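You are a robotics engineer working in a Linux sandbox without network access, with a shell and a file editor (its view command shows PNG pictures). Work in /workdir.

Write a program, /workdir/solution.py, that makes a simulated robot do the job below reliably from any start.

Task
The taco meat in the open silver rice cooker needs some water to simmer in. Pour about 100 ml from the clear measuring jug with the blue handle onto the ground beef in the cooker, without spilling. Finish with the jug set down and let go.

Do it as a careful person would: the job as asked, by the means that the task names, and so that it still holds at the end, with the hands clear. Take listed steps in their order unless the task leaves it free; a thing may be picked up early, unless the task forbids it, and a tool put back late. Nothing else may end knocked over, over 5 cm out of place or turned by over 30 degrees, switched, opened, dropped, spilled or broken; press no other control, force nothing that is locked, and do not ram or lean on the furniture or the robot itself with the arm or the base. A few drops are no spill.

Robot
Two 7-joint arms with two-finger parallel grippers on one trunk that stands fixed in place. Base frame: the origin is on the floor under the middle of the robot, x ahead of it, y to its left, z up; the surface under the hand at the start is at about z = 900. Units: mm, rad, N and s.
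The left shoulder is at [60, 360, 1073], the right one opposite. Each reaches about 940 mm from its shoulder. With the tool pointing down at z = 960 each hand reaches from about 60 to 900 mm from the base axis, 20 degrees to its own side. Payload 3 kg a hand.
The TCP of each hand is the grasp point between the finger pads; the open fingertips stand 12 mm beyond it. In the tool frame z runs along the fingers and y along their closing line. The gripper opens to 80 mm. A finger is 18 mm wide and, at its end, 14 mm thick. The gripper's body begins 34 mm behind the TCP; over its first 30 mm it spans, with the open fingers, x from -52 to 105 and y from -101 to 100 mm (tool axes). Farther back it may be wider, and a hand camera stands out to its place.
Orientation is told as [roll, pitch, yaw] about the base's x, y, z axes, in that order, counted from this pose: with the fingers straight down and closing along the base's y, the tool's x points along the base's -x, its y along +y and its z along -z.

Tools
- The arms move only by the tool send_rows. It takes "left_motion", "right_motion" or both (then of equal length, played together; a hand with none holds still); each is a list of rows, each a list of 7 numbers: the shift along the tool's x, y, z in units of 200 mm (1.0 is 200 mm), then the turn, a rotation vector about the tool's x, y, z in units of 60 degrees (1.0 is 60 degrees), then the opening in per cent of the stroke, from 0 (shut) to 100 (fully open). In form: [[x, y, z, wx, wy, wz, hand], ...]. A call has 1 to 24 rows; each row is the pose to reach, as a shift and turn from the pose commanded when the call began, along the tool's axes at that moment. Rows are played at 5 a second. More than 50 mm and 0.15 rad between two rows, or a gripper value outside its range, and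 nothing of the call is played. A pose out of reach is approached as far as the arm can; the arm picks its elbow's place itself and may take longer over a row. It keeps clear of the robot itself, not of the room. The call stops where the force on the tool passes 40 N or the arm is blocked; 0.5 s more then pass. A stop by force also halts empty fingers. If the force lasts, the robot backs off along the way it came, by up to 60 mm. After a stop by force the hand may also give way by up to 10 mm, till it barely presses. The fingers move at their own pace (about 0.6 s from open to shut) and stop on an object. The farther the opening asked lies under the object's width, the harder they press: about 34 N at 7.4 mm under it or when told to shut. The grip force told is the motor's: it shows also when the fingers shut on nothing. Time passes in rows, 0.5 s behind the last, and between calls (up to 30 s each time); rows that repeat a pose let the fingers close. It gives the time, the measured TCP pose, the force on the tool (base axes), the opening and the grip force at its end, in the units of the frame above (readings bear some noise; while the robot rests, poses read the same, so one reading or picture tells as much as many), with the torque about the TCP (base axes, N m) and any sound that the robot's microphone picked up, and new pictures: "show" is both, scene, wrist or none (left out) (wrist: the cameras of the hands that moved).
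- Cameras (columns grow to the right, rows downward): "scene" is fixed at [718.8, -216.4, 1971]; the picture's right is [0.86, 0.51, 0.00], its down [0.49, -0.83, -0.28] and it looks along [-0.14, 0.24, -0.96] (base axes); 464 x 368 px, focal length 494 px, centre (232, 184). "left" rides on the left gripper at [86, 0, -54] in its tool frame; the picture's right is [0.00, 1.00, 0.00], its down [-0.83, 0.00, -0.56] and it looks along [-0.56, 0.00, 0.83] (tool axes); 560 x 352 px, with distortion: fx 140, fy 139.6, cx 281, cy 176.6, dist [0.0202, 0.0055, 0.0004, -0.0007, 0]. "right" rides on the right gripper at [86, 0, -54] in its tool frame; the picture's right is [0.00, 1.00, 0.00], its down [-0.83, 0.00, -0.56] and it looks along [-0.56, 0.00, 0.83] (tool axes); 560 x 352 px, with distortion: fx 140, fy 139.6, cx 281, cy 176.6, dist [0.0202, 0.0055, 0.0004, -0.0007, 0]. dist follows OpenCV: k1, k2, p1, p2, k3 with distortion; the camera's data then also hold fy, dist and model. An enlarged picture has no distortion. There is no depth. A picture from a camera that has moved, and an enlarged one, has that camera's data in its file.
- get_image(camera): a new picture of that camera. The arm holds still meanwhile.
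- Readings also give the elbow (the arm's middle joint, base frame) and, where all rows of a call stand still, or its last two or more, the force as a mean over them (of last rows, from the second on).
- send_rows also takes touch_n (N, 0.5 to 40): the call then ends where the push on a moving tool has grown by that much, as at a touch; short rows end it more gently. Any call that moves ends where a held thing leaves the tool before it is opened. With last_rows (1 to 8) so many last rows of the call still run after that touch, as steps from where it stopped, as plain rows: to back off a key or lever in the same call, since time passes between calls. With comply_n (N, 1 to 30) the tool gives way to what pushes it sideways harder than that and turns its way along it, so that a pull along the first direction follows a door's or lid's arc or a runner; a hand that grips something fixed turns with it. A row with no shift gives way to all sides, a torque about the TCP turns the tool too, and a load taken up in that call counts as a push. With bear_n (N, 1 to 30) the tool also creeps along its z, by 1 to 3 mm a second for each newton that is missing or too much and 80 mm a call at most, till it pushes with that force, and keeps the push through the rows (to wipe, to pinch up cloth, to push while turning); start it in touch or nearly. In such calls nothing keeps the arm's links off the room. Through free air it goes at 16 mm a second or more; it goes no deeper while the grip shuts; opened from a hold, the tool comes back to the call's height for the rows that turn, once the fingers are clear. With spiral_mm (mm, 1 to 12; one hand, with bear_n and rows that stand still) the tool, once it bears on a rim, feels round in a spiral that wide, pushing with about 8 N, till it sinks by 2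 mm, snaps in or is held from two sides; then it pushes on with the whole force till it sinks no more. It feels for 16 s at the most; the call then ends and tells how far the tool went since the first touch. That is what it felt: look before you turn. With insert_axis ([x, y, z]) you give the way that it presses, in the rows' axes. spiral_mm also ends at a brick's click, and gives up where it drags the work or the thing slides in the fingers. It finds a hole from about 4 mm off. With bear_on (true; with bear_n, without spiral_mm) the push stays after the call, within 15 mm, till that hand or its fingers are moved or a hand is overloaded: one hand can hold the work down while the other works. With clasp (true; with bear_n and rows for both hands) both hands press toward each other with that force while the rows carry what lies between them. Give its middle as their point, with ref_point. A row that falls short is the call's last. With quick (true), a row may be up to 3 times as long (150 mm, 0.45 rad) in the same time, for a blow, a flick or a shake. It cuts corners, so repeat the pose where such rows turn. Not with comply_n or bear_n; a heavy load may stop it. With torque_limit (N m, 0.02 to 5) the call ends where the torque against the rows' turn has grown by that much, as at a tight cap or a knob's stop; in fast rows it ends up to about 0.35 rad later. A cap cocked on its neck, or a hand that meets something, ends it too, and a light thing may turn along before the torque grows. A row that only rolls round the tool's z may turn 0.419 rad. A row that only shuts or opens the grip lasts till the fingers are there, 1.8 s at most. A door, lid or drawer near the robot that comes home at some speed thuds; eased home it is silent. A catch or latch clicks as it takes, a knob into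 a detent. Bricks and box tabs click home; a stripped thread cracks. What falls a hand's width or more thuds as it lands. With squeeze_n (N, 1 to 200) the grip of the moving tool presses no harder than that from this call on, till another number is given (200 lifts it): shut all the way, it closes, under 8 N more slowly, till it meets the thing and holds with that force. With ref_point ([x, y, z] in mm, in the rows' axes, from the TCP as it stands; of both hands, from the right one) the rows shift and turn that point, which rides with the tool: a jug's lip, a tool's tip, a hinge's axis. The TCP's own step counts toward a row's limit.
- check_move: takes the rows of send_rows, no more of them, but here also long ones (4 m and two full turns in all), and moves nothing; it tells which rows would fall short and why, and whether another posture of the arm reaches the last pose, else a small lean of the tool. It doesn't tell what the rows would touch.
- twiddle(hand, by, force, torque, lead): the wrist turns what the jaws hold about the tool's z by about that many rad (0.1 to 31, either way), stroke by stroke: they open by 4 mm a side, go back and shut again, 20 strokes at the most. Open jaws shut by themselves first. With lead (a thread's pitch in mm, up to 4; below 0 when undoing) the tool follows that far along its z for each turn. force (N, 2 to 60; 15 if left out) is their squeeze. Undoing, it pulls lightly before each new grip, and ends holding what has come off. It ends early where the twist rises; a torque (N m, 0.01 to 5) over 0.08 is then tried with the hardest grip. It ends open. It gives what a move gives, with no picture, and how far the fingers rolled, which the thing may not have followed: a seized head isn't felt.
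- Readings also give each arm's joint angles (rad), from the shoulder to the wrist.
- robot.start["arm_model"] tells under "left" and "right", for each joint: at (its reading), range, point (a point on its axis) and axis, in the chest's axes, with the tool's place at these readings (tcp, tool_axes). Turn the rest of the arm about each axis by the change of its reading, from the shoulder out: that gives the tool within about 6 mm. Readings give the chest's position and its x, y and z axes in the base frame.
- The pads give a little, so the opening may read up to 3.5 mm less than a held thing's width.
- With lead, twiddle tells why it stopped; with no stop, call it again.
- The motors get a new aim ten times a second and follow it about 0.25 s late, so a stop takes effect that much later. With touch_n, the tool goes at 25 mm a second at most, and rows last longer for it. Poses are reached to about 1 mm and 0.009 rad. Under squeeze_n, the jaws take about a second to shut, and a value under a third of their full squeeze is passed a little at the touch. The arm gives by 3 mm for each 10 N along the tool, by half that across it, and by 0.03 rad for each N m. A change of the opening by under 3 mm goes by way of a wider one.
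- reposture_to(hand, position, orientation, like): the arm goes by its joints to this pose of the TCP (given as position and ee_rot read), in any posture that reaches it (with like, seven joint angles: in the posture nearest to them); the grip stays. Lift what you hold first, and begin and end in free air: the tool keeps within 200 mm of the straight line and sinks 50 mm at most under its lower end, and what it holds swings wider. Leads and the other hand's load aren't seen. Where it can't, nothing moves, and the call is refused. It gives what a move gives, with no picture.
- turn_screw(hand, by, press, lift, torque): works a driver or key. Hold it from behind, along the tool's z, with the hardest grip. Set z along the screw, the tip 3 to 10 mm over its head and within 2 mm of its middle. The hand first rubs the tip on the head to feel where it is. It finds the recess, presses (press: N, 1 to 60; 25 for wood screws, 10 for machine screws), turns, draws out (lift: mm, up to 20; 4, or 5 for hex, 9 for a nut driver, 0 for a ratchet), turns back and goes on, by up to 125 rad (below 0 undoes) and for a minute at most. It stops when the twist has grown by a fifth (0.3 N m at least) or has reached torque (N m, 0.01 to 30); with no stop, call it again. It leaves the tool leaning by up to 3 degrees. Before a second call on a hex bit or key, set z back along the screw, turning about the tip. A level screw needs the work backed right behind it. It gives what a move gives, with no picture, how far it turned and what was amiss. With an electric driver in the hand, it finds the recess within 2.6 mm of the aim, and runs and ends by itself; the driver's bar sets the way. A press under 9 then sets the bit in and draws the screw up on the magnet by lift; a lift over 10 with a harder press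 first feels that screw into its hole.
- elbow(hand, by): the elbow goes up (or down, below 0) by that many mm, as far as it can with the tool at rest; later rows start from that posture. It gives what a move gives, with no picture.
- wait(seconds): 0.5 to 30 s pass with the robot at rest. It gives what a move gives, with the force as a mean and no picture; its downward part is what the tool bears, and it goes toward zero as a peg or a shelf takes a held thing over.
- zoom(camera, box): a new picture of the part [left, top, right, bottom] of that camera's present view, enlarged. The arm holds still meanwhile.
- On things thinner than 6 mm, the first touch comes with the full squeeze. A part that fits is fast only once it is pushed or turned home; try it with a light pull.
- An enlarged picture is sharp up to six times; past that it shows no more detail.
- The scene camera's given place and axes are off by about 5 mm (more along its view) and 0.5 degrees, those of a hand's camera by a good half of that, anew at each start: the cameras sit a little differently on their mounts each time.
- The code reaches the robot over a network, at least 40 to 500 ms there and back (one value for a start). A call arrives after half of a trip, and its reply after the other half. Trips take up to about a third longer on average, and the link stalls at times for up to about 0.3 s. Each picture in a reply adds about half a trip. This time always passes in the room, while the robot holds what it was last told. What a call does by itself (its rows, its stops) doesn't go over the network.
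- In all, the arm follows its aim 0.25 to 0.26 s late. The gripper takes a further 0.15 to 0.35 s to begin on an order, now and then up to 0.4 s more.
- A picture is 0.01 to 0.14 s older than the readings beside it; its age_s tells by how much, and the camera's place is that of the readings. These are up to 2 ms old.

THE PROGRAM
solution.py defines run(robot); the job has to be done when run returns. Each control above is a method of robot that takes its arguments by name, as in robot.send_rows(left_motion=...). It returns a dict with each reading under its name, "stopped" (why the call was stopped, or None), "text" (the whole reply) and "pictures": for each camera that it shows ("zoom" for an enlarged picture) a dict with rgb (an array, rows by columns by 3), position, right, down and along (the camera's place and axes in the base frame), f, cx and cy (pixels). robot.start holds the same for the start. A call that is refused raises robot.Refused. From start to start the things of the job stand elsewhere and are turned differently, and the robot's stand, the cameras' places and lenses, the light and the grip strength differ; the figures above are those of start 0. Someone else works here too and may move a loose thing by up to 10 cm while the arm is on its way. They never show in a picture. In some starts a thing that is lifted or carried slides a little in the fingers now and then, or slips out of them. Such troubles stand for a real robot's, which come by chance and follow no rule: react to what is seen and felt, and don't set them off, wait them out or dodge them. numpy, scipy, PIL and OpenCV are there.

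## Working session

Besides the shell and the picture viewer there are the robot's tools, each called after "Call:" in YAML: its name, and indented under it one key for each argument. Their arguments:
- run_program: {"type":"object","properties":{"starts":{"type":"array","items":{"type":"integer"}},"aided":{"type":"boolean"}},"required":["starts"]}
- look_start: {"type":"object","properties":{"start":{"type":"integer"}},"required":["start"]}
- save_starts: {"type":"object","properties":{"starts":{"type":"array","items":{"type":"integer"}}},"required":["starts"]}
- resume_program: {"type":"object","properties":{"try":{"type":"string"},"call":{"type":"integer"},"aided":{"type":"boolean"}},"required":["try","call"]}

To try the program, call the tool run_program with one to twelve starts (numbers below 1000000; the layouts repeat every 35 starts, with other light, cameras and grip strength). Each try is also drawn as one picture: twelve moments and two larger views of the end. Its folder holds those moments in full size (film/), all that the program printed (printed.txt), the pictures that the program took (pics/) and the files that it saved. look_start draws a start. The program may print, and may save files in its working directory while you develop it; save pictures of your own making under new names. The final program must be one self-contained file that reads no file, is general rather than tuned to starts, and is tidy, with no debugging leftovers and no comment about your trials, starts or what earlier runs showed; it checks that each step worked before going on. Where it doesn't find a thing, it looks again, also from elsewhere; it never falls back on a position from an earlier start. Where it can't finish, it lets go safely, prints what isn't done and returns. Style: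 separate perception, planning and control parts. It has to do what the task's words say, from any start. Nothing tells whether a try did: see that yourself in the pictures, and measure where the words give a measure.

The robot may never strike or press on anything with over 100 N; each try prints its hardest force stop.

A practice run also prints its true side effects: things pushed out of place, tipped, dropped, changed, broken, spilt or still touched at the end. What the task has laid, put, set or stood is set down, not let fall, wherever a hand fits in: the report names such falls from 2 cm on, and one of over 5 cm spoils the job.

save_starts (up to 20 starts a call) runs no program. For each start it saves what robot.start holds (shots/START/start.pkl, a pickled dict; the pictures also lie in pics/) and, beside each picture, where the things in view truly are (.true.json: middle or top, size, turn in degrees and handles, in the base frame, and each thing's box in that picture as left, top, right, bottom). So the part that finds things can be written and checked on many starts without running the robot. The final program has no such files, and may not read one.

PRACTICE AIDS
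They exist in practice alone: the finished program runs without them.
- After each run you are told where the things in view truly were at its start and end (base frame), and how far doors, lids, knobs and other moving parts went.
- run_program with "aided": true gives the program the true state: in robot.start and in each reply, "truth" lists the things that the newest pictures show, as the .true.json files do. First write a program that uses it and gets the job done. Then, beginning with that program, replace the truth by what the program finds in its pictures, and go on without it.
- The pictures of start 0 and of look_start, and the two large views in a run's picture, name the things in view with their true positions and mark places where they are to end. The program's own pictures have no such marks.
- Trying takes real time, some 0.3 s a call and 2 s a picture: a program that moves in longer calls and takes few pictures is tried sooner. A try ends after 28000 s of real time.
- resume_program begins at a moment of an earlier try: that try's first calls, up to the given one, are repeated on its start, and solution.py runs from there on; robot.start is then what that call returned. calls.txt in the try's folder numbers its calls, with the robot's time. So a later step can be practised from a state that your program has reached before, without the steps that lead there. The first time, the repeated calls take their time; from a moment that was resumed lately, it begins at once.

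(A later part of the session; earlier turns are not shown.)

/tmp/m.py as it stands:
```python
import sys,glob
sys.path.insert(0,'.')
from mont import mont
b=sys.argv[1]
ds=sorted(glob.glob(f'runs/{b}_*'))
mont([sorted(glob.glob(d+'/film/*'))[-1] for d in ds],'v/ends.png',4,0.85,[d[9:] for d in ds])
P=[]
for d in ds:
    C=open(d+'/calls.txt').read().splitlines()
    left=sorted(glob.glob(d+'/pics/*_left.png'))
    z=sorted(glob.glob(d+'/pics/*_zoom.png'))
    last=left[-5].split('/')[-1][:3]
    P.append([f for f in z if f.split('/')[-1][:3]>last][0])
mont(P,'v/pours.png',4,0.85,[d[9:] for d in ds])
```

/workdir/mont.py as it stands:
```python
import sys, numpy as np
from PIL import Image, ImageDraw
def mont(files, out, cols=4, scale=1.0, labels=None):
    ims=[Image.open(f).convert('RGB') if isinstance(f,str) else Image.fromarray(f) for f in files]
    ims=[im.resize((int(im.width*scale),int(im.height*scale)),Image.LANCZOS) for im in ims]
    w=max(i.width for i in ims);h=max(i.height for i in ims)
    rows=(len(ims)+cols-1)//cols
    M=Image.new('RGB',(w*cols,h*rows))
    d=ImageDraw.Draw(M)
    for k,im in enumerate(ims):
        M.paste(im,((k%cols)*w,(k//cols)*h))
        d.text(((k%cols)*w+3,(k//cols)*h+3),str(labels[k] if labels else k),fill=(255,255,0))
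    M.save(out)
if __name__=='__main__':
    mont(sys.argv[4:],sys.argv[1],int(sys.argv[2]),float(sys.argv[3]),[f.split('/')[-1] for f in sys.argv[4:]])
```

View /workdir/v/ends.png

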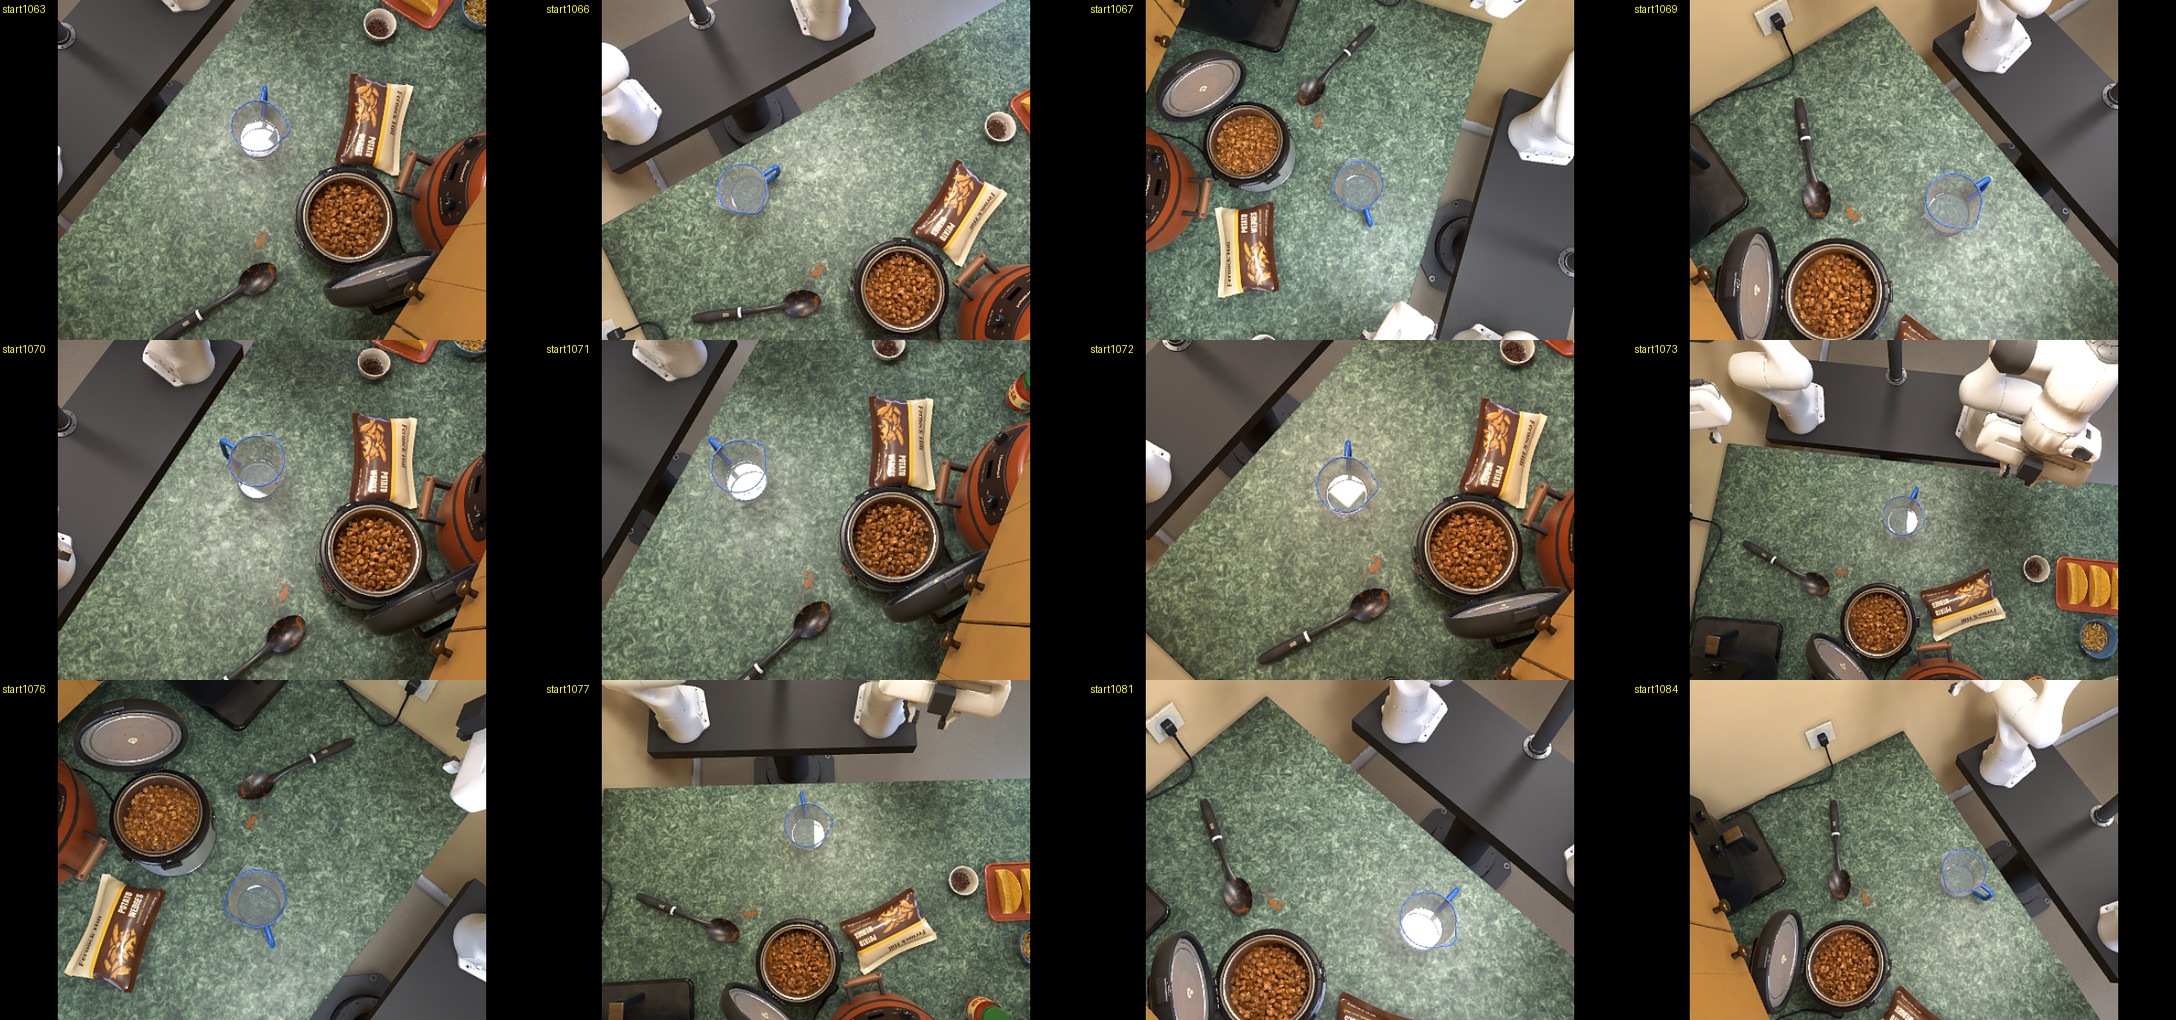

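View /workdir/v/pours.png

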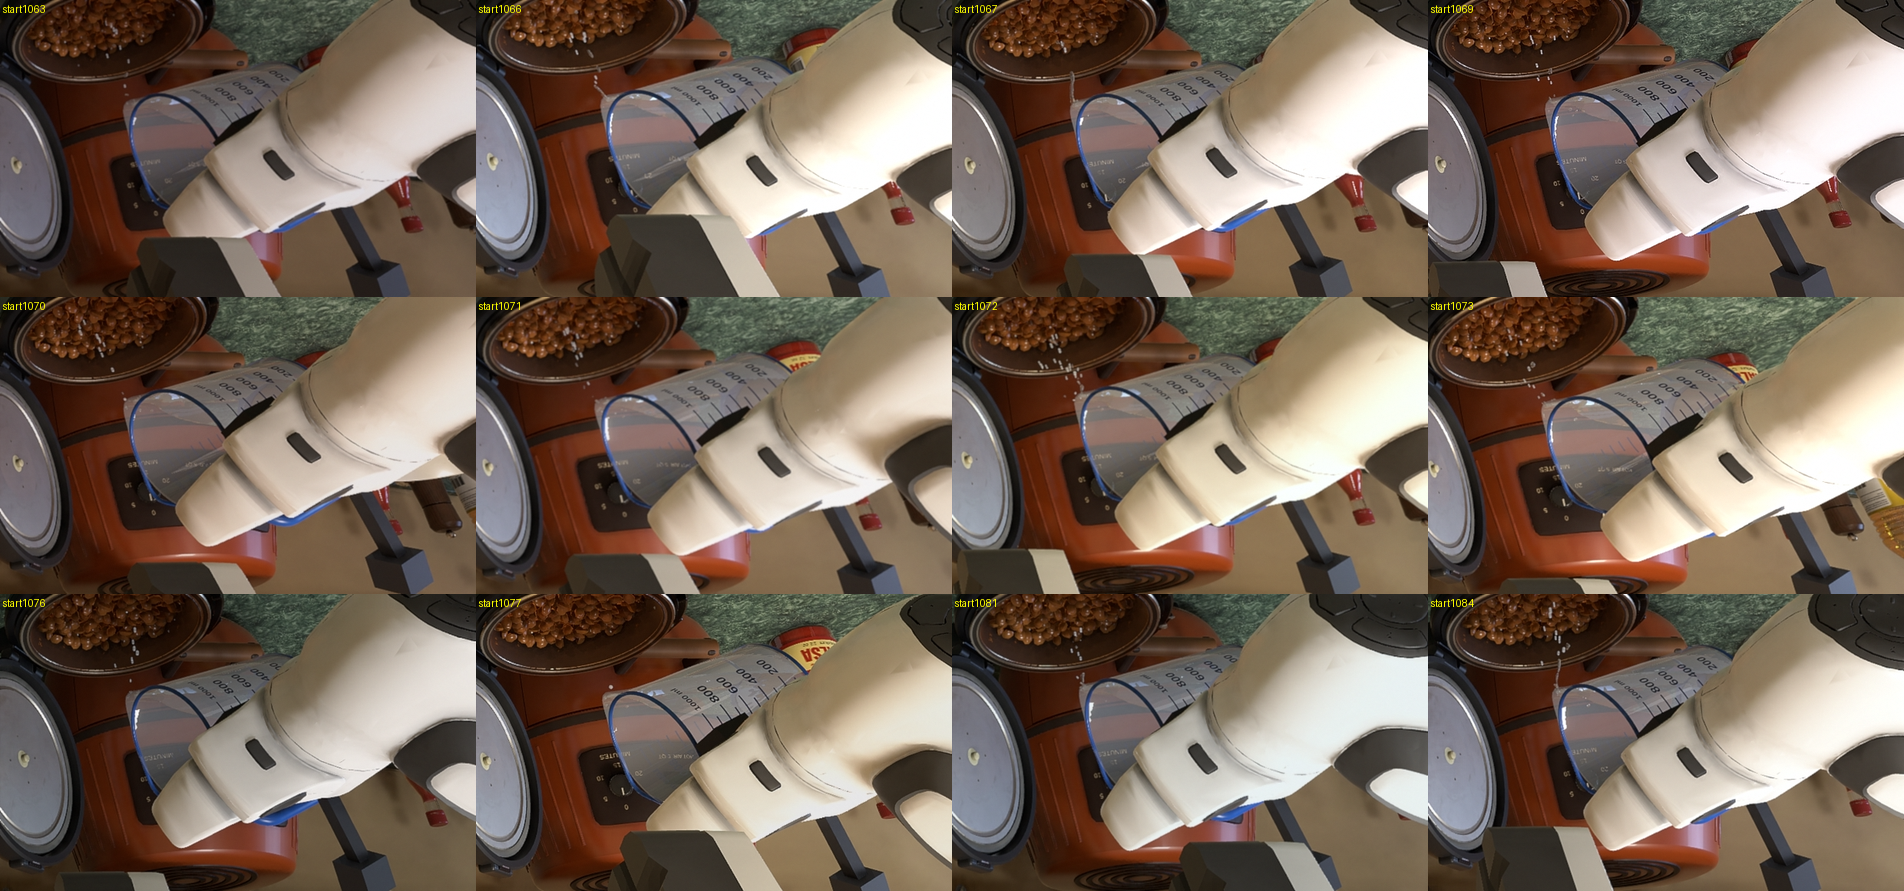

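Call:
run_program:
  starts: [2100,2101,2102,2103,2104,2105,2106,2107,2108,2109,2110,2111]

```text
start 2100: the program ran to its end; ended at 325 s after 146 calls; force stops 0; side effects: none; picture: runs/032_start2100/film.png
truly, at the start (base frame, mm): measuring jug middle [491.0, 127.0, 973.0], turned 70.0 degrees; inner pot middle [775.0, 18.0, 998.0], turned -124.0 degrees; lid release button middle [685.0, 80.0, 1028.0], slid to -0.0 (shut 0.0, open 4.0); orange air fryer heat dial middle [874.0, 258.0, 1167.0], turned to 0.0 degrees (shut 0.0, open 240.0)
truly, at the end (base frame, mm): measuring jug middle [477.0, 79.0, 973.0], turned 116.0 degrees; inner pot middle [775.0, 18.0, 998.0], turned -124.0 degrees
truly, parts that move: lid release button slides from 0 (shut) to 4 (open) mm: -0 at the start, -0 to -0 on the way, -0 at the end; orange air fryer heat dial turns from 0 (shut) to 240 (open) degrees: 0 at the start, 0 to 0 on the way, 0 at the end; orange air fryer timer dial turns from 0 (shut) to 240 (open) degrees: 0 at the start, 0 to 0 on the way, 0 at the end; rice cooker lid turns from 0 (shut) to 91 (open) degrees: 91 at the start, 91 to 91 on the way, 91 at the end; cook button slides from 0 (shut) to 2 (open) mm: -0 at the start, -0 to -0 on the way, -0 at the end; warm button slides from 0 (shut) to 2 (open) mm: -0 at the start, -0 to -0 on the way, -0 at the end
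Done: about 105 ml poured by weight; the jug stands on the counter.

start 2101: the program ran to its end; ended at 365 s after 148 calls; force stops 0; side effects: none; picture: runs/032_start2101/film.png
truly, at the start (base frame, mm): measuring jug middle [432.0, -196.0, 973.0], turned -107.0 degrees; inner pot middle [825.0, 18.0, 998.0], turned -125.0 degrees; black air fryer plug middle [590.0, -588.0, 1062.0], turned 180.0 degrees
truly, at the end (base frame, mm): measuring jug middle [484.0, -12.0, 973.0], turned 153.0 degrees; inner pot middle [825.0, 18.0, 998.0], turned -125.0 degrees
truly, parts that move: cook button slides from 0 (shut) to 2 (open) mm: -0 at the start, -0 to -0 on the way, -0 at the end; warm button slides from 0 (shut) to 2 (open) mm: -0 at the start, -0 to -0 on the way, -0 at the end; lid release button slides from 0 (shut) to 4 (open) mm: -0 at the start, -0 to -0 on the way, -0 at the end; orange air fryer timer dial turns from 0 (shut) to 240 (open) degrees: 0 at the start, 0 to 0 on the way, 0 at the end; orange air fryer heat dial turns from 0 (shut) to 240 (open) degrees: 0 at the start, 0 to 0 on the way, 0 at the end; rice cooker lid turns from 0 (shut) to 91 (open) degrees: 91 at the start, 91 to 91 on the way, 91 at the end
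Done: about 101 ml poured by weight; the jug stands on the counter.

start 2102: the program ran to its end; ended at 309 s after 134 calls; force stops 0; side effects: none; picture: runs/032_start2102/film.png
truly, at the start (base frame, mm): measuring jug middle [465.0, 48.0, 973.0], turned -161.0 degrees; inner pot middle [775.0, 18.0, 998.0], turned -124.0 degrees; lid release button middle [685.0, 80.0, 1028.0], slid to -0.0 (shut 0.0, open 4.0)
truly, at the end (base frame, mm): measuring jug middle [469.0, 25.0, 973.0], turned -167.0 degrees; inner pot middle [775.0, 18.0, 998.0], turned -124.0 degrees
truly, parts that move: lid release button slides from 0 (shut) to 4 (open) mm: -0 at the start, -0 to -0 on the way, -0 at the end; cook button slides from 0 (shut) to 2 (open) mm: -0 at the start, -0 to -0 on the way, -0 at the end; warm button slides from 0 (shut) to 2 (open) mm: -0 at the start, -0 to -0 on the way, -0 at the end; orange air fryer timer dial turns from 0 (shut) to 240 (open) degrees: 0 at the start, 0 to 0 on the way, 0 at the end; orange air fryer heat dial turns from 0 (shut) to 240 (open) degrees: 0 at the start, 0 to 0 on the way, 0 at the end; rice cooker lid turns from 0 (shut) to 91 (open) degrees: 91 at the start, 91 to 91 on the way, 91 at the end
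Done: about 97 ml poured by weight; the jug stands on the counter.

start 2103: the program ran to its end; ended at 321 s after 146 calls; force stops 0; side effects: none; picture: runs/032_start2103/film.png
truly, at the start (base frame, mm): measuring jug middle [530.0, -71.0, 973.0], turned -10.0 degrees; inner pot middle [825.0, -32.0, 998.0], turned -125.0 degrees
truly, at the end (base frame, mm): measuring jug middle [502.0, -3.0, 973.0], turned 119.0 degrees; inner pot middle [825.0, -32.0, 998.0], turned -125.0 degrees
truly, parts that move: lid release button slides from 0 (shut) to 4 (open) mm: -0 at the start, -0 to -0 on the way, -0 at the end; rice cooker lid turns from 0 (shut) to 91 (open) degrees: 91 at the start, 91 to 91 on the way, 91 at the end; orange air fryer timer dial turns from 0 (shut) to 240 (open) degrees: 0 at the start, 0 to 0 on the way, 0 at the end; cook button slides from 0 (shut) to 2 (open) mm: -0 at the start, -0 to -0 on the way, -0 at the end; orange air fryer heat dial turns from 0 (shut) to 240 (open) degrees: 0 at the start, 0 to 0 on the way, 0 at the end; warm button slides from 0 (shut) to 2 (open) mm: -0 at the start, -0 to -0 on the way, -0 at the end
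Done: about 94 ml poured by weight; the jug stands on the counter.

start 2104: the program ran to its end; ended at 399 s after 184 calls; force stops 0; side effects: none; picture: runs/032_start2104/film.png
truly, at the start (base frame, mm): measuring jug middle [464.0, -6.0, 973.0], turned -82.0 degrees; inner pot middle [825.0, 18.0, 998.0], turned -124.0 degrees; lid release button middle [735.0, 80.0, 1028.0], slid to -0.0 (shut 0.0, open 4.0); orange air fryer heat dial middle [924.0, 258.0, 1167.0], turned to 0.0 degrees (shut 0.0, open 240.0); orange air fryer timer dial middle [953.0, 134.0, 1167.0], turned to 0.0 degrees (shut 0.0, open 240.0); potato wedge bag middle [758.0, 271.0, 920.0]
truly, at the end (base frame, mm): measuring jug middle [490.0, 64.0, 973.0], turned 179.0 degrees; inner pot middle [825.0, 18.0, 998.0], turned -124.0 degrees
truly, parts that move: lid release button slides from 0 (shut) to 4 (open) mm: -0 at the start, -0 to -0 on the way, -0 at the end; orange air fryer heat dial turns from 0 (shut) to 240 (open) degrees: 0 at the start, 0 to 0 on the way, 0 at the end; orange air fryer timer dial turns from 0 (shut) to 240 (open) degrees: 0 at the start, 0 to 0 on the way, 0 at the end; cook button slides from 0 (shut) to 2 (open) mm: -0 at the start, -0 to -0 on the way, -0 at the end; warm button slides from 0 (shut) to 2 (open) mm: -0 at the start, -0 to -0 on the way, -0 at the end; rice cooker lid turns from 0 (shut) to 91 (open) degrees: 91 at the start, 91 to 91 on the way, 91 at the end
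Done: about 99 ml poured by weight; the jug stands on the counter.

start 2105: the program ran to its end; ended at 422 s after 156 calls; force stops 0; side effects: none; picture: runs/032_start2105/film.png
truly, at the start (base frame, mm): measuring jug middle [484.0, -99.0, 973.0], turned 43.0 degrees; inner pot middle [825.0, 18.0, 998.0], turned -124.0 degrees
truly, at the end (base frame, mm): measuring jug middle [472.0, -18.0, 973.0], turned 112.0 degrees; inner pot middle [825.0, 18.0, 998.0], turned -124.0 degrees
truly, parts that move: lid release button slides from 0 (shut) to 4 (open) mm: -0 at the start, -0 to -0 on the way, -0 at the end; rice cooker lid turns from 0 (shut) to 91 (open) degrees: 91 at the start, 91 to 91 on the way, 91 at the end; cook button slides from 0 (shut) to 2 (open) mm: -0 at the start, -0 to -0 on the way, -0 at the end; warm button slides from 0 (shut) to 2 (open) mm: -0 at the start, -0 to -0 on the way, -0 at the end; orange air fryer timer dial turns from 0 (shut) to 240 (open) degrees: 0 at the start, 0 to 0 on the way, 0 at the end; orange air fryer heat dial turns from 0 (shut) to 240 (open) degrees: 0 at the start, 0 to 0 on the way, 0 at the end
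Done: about 105 ml poured by weight; the jug stands on the counter.

start 2106: the program ran to its end; ended at 316 s after 145 calls; force stops 0; side effects: none; picture: runs/032_start2106/film.png
truly, at the start (base frame, mm): measuring jug middle [348.0, 142.0, 973.0], turned 39.0 degrees; inner pot middle [775.0, 68.0, 998.0], turned -124.0 degrees; lid release button middle [685.0, 130.0, 1028.0], slid to -0.0 (shut 0.0, open 4.0); orange air fryer heat dial middle [874.0, 308.0, 1167.0], turned to 0.0 degrees (shut 0.0, open 240.0); rice cooker lid middle [885.0, -7.0, 1166.0], turned to 91.0 degrees (shut 0.0, open 91.0)
truly, at the end (base frame, mm): measuring jug middle [469.0, 77.0, 973.0], turned 116.0 degrees; inner pot middle [775.0, 68.0, 998.0], turned -124.0 degrees; black air fryer plug middle [540.0, -538.0, 1062.0], turned -180.0 degrees
truly, parts that move: lid release button slides from 0 (shut) to 4 (open) mm: -0 at the start, -0 to -0 on the way, -0 at the end; orange air fryer heat dial turns from 0 (shut) to 240 (open) degrees: 0 at the start, 0 to 0 on the way, 0 at the end; rice cooker lid turns from 0 (shut) to 91 (open) degrees: 91 at the start, 91 to 91 on the way, 91 at the end; cook button slides from 0 (shut) to 2 (open) mm: -0 at the start, -0 to -0 on the way, -0 at the end; orange air fryer timer dial turns from 0 (shut) to 240 (open) degrees: 0 at the start, 0 to 0 on the way, 0 at the end; warm button slides from 0 (shut) to 2 (open) mm: -0 at the start, -0 to -0 on the way, -0 at the end
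Done: about 102 ml poured by weight; the jug stands on the counter.

start 2107: the program ran to its end; ended at 400 s after 169 calls; force stops 0; side effects: none; picture: runs/032_start2107/film.png
truly, at the start (base frame, mm): measuring jug middle [556.0, -137.0, 973.0], turned -168.0 degrees; inner pot middle [875.0, -32.0, 998.0], turned -124.0 degrees
truly, at the end (base frame, mm): measuring jug middle [522.0, -26.0, 973.0], turned 150.0 degrees; inner pot middle [875.0, -32.0, 998.0], turned -124.0 degrees
truly, parts that move: lid release button slides from 0 (shut) to 4 (open) mm: -0 at the start, -0 to -0 on the way, -0 at the end; cook button slides from 0 (shut) to 2 (open) mm: -0 at the start, -0 to -0 on the way, -0 at the end; warm button slides from 0 (shut) to 2 (open) mm: -0 at the start, -0 to -0 on the way, -0 at the end; orange air fryer timer dial turns from 0 (shut) to 240 (open) degrees: 0 at the start, 0 to 0 on the way, 0 at the end; orange air fryer heat dial turns from 0 (shut) to 240 (open) degrees: 0 at the start, 0 to 0 on the way, 0 at the end; rice cooker lid turns from 0 (shut) to 91 (open) degrees: 91 at the start, 91 to 91 on the way, 91 at the end
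Done: about 108 ml poured by weight; the jug stands on the counter.

start 2108: the program ran to its end; ended at 419 s after 161 calls; force stops 0; side effects: none; picture: runs/032_start2108/film.png
truly, at the start (base frame, mm): measuring jug middle [374.0, 25.0, 973.0], turned -167.0 degrees; inner pot middle [775.0, 68.0, 998.0], turned -125.0 degrees; lid release button middle [685.0, 130.0, 1028.0], slid to -0.0 (shut 0.0, open 4.0); orange air fryer heat dial middle [874.0, 308.0, 1167.0], turned to 0.0 degrees (shut 0.0, open 240.0); orange air fryer timer dial middle [903.0, 183.0, 1167.0], turned to 0.0 degrees (shut 0.0, open 240.0); black air fryer plug middle [540.0, -538.0, 1062.0], turned 180.0 degrees; rice cooker lid middle [885.0, -8.0, 1166.0], turned to 91.0 degrees (shut 0.0, open 91.0)
truly, at the end (base frame, mm): measuring jug middle [433.0, 53.0, 973.0], turned -179.0 degrees; inner pot middle [775.0, 68.0, 998.0], turned -125.0 degrees; black air fryer plug middle [540.0, -538.0, 1062.0], turned 180.0 degrees
truly, parts that move: lid release button slides from 0 (shut) to 4 (open) mm: -0 at the start, -0 to -0 on the way, -0 at the end; orange air fryer heat dial turns from 0 (shut) to 240 (open) degrees: 0 at the start, 0 to 0 on the way, 0 at the end; orange air fryer timer dial turns from 0 (shut) to 240 (open) degrees: 0 at the start, 0 to 0 on the way, 0 at the end; rice cooker lid turns from 0 (shut) to 91 (open) degrees: 91 at the start, 91 to 91 on the way, 91 at the end; cook button slides from 0 (shut) to 2 (open) mm: -0 at the start, -0 to -0 on the way, -0 at the end; warm button slides from 0 (shut) to 2 (open) mm: -0 at the start, -0 to -0 on the way, -0 at the end
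Done: about 105 ml poured by weight; the jug stands on the counter.

start 2109: the program ran to its end; ended at 357 s after 158 calls; force stops 0; side effects: none; picture: runs/032_start2109/film.png
truly, at the start (base frame, mm): measuring jug middle [406.0, 105.0, 973.0], turned 106.0 degrees; inner pot middle [825.0, -32.0, 998.0], turned -124.0 degrees
truly, at the end (base frame, mm): measuring jug middle [482.0, 85.0, 973.0], turned 113.0 degrees; inner pot middle [825.0, -32.0, 998.0], turned -124.0 degrees
truly, parts that move: lid release button slides from 0 (shut) to 4 (open) mm: -0 at the start, -0 to -0 on the way, -0 at the end; orange air fryer heat dial turns from 0 (shut) to 240 (open) degrees: 0 at the start, 0 to 0 on the way, 0 at the end; cook button slides from 0 (shut) to 2 (open) mm: -0 at the start, -0 to -0 on the way, -0 at the end; warm button slides from 0 (shut) to 2 (open) mm: -0 at the start, -0 to -0 on the way, -0 at the end; orange air fryer timer dial turns from 0 (shut) to 240 (open) degrees: 0 at the start, 0 to 0 on the way, 0 at the end; rice cooker lid turns from 0 (shut) to 91 (open) degrees: 91 at the start, 91 to 91 on the way, 91 at the end
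Done: about 94 ml poured by weight; the jug stands on the counter.

start 2110: the program ran to its end; ended at 370 s after 161 calls; force stops 0; side effects: none; picture: runs/032_start2110/film.png
truly, at the start (base frame, mm): measuring jug middle [375.0, -17.0, 973.0], turned 64.0 degrees; inner pot middle [775.0, 18.0, 998.0], turned -124.0 degrees; lid release button middle [685.0, 80.0, 1028.0], slid to -0.0 (shut 0.0, open 4.0)
truly, at the end (base frame, mm): measuring jug middle [481.0, -14.0, 973.0], turned 117.0 degrees; inner pot middle [775.0, 18.0, 998.0], turned -124.0 degrees
truly, parts that move: lid release button slides from 0 (shut) to 4 (open) mm: -0 at the start, -0 to -0 on the way, -0 at the end; cook button slides from 0 (shut) to 2 (open) mm: -0 at the start, -0 to -0 on the way, -0 at the end; rice cooker lid turns from 0 (shut) to 91 (open) degrees: 91 at the start, 91 to 91 on the way, 91 at the end; orange air fryer timer dial turns from 0 (shut) to 240 (open) degrees: 0 at the start, 0 to 0 on the way, 0 at the end; warm button slides from 0 (shut) to 2 (open) mm: -0 at the start, -0 to -0 on the way, -0 at the end; orange air fryer heat dial turns from 0 (shut) to 240 (open) degrees: 0 at the start, 0 to 0 on the way, 0 at the end
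Done: about 102 ml poured by weight; the jug stands on the counter.

start 2111: the program ran to its end; ended at 316 s after 137 calls; force stops 0; side effects: none; picture: runs/032_start2111/film.png
truly, at the start (base frame, mm): measuring jug middle [451.0, 94.0, 973.0], turned -84.0 degrees; inner pot middle [825.0, 18.0, 998.0], turned -124.0 degrees; lid release button middle [735.0, 80.0, 1028.0], slid to -0.0 (shut 0.0, open 4.0); rice cooker lid middle [935.0, -57.0, 1166.0], turned to 91.0 degrees (shut 0.0, open 91.0); cooking spoon middle [705.0, -315.0, 915.0], turned 68.0 degrees; rice cooker middle [830.0, 14.0, 982.0], turned -124.0 degrees
truly, at the end (base frame, mm): measuring jug middle [495.0, 108.0, 973.0], turned -167.0 degrees; inner pot middle [825.0, 18.0, 998.0], turned -124.0 degrees
truly, parts that move: lid release button slides from 0 (shut) to 4 (open) mm: -0 at the start, -0 to -0 on the way, -0 at the end; rice cooker lid turns from 0 (shut) to 91 (open) degrees: 91 at the start, 91 to 91 on the way, 91 at the end; cook button slides from 0 (shut) to 2 (open) mm: -0 at the start, -0 to -0 on the way, -0 at the end; warm button slides from 0 (shut) to 2 (open) mm: -0 at the start, -0 to -0 on the way, -0 at the end; orange air fryer timer dial turns from 0 (shut) to 240 (open) degrees: 0 at the start, 0 to 0 on the way, 0 at the end; orange air fryer heat dial turns from 0 (shut) to 240 (open) degrees: 0 at the start, 0 to 0 on the way, 0 at the end
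Done: about 92 ml poured by weight; the jug stands on the counter.
```

```bash
cd /workdir && cmp solution.py final_031.py && wc -l solution.py && python3 /tmp/m.py 032 && ls -la v/ends.png v/pours.png && grep -n -i -E "trace|debug|truth|open\(|start [0-9]|TODO" solution.py
```

```text
1193 solution.py
-rw-r--r-- 1 agent agent 3160370 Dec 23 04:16 v/ends.png
-rw-r--r-- 1 agent agent 2495651 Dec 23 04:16 v/pours.png
```

View /workdir/v/ends.png

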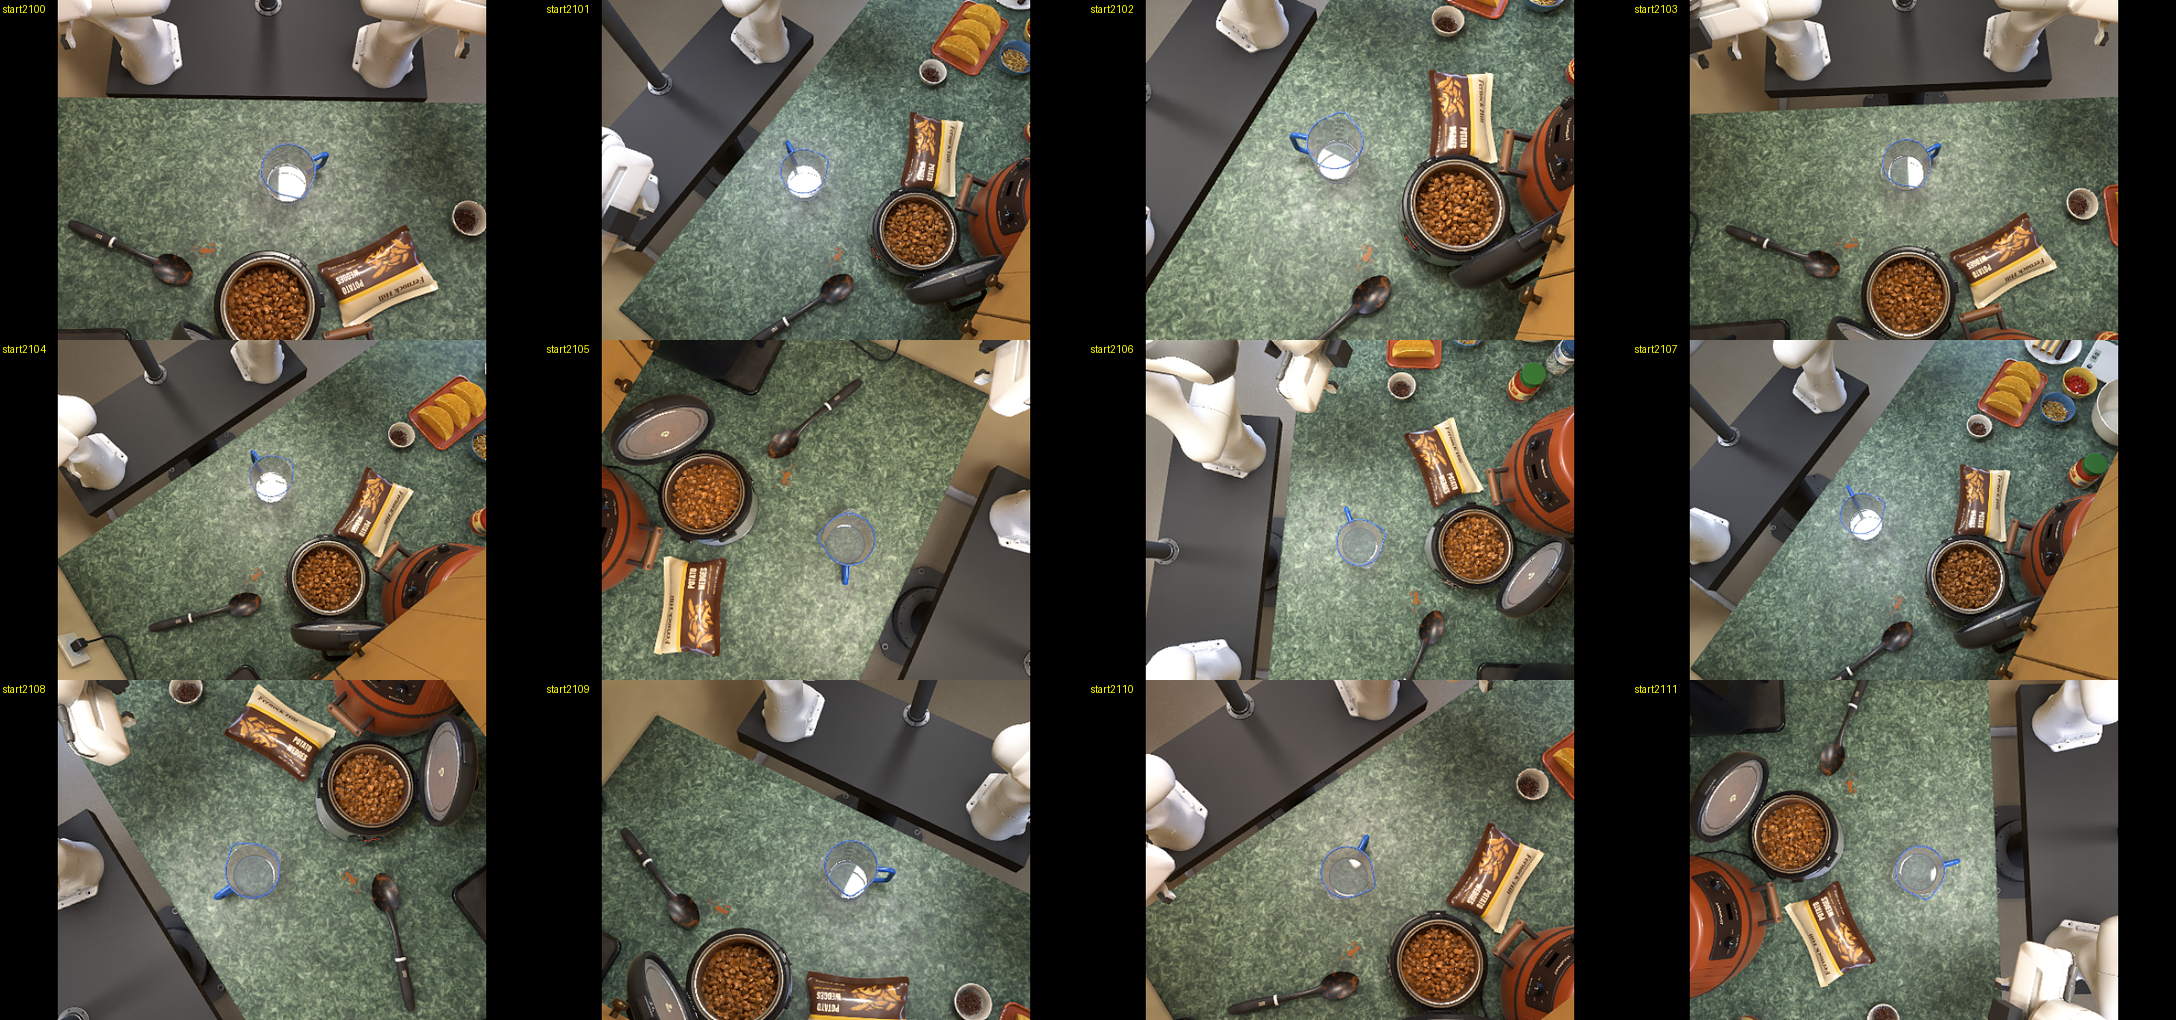

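View /workdir/v/pours.png

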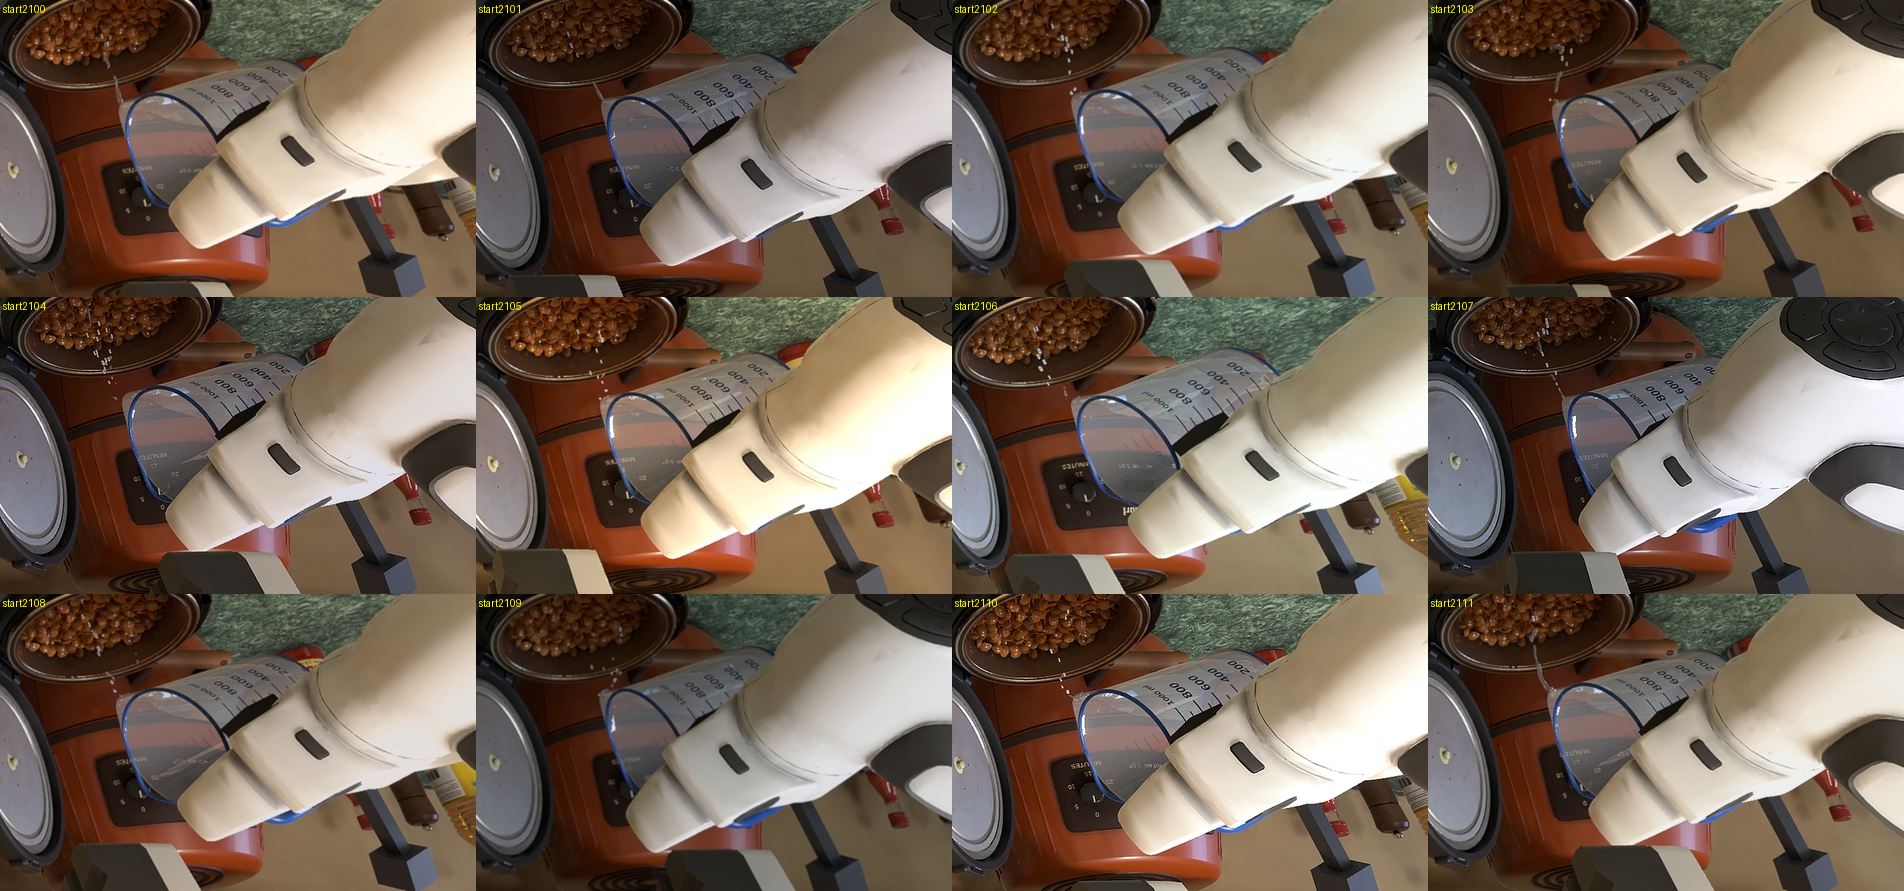

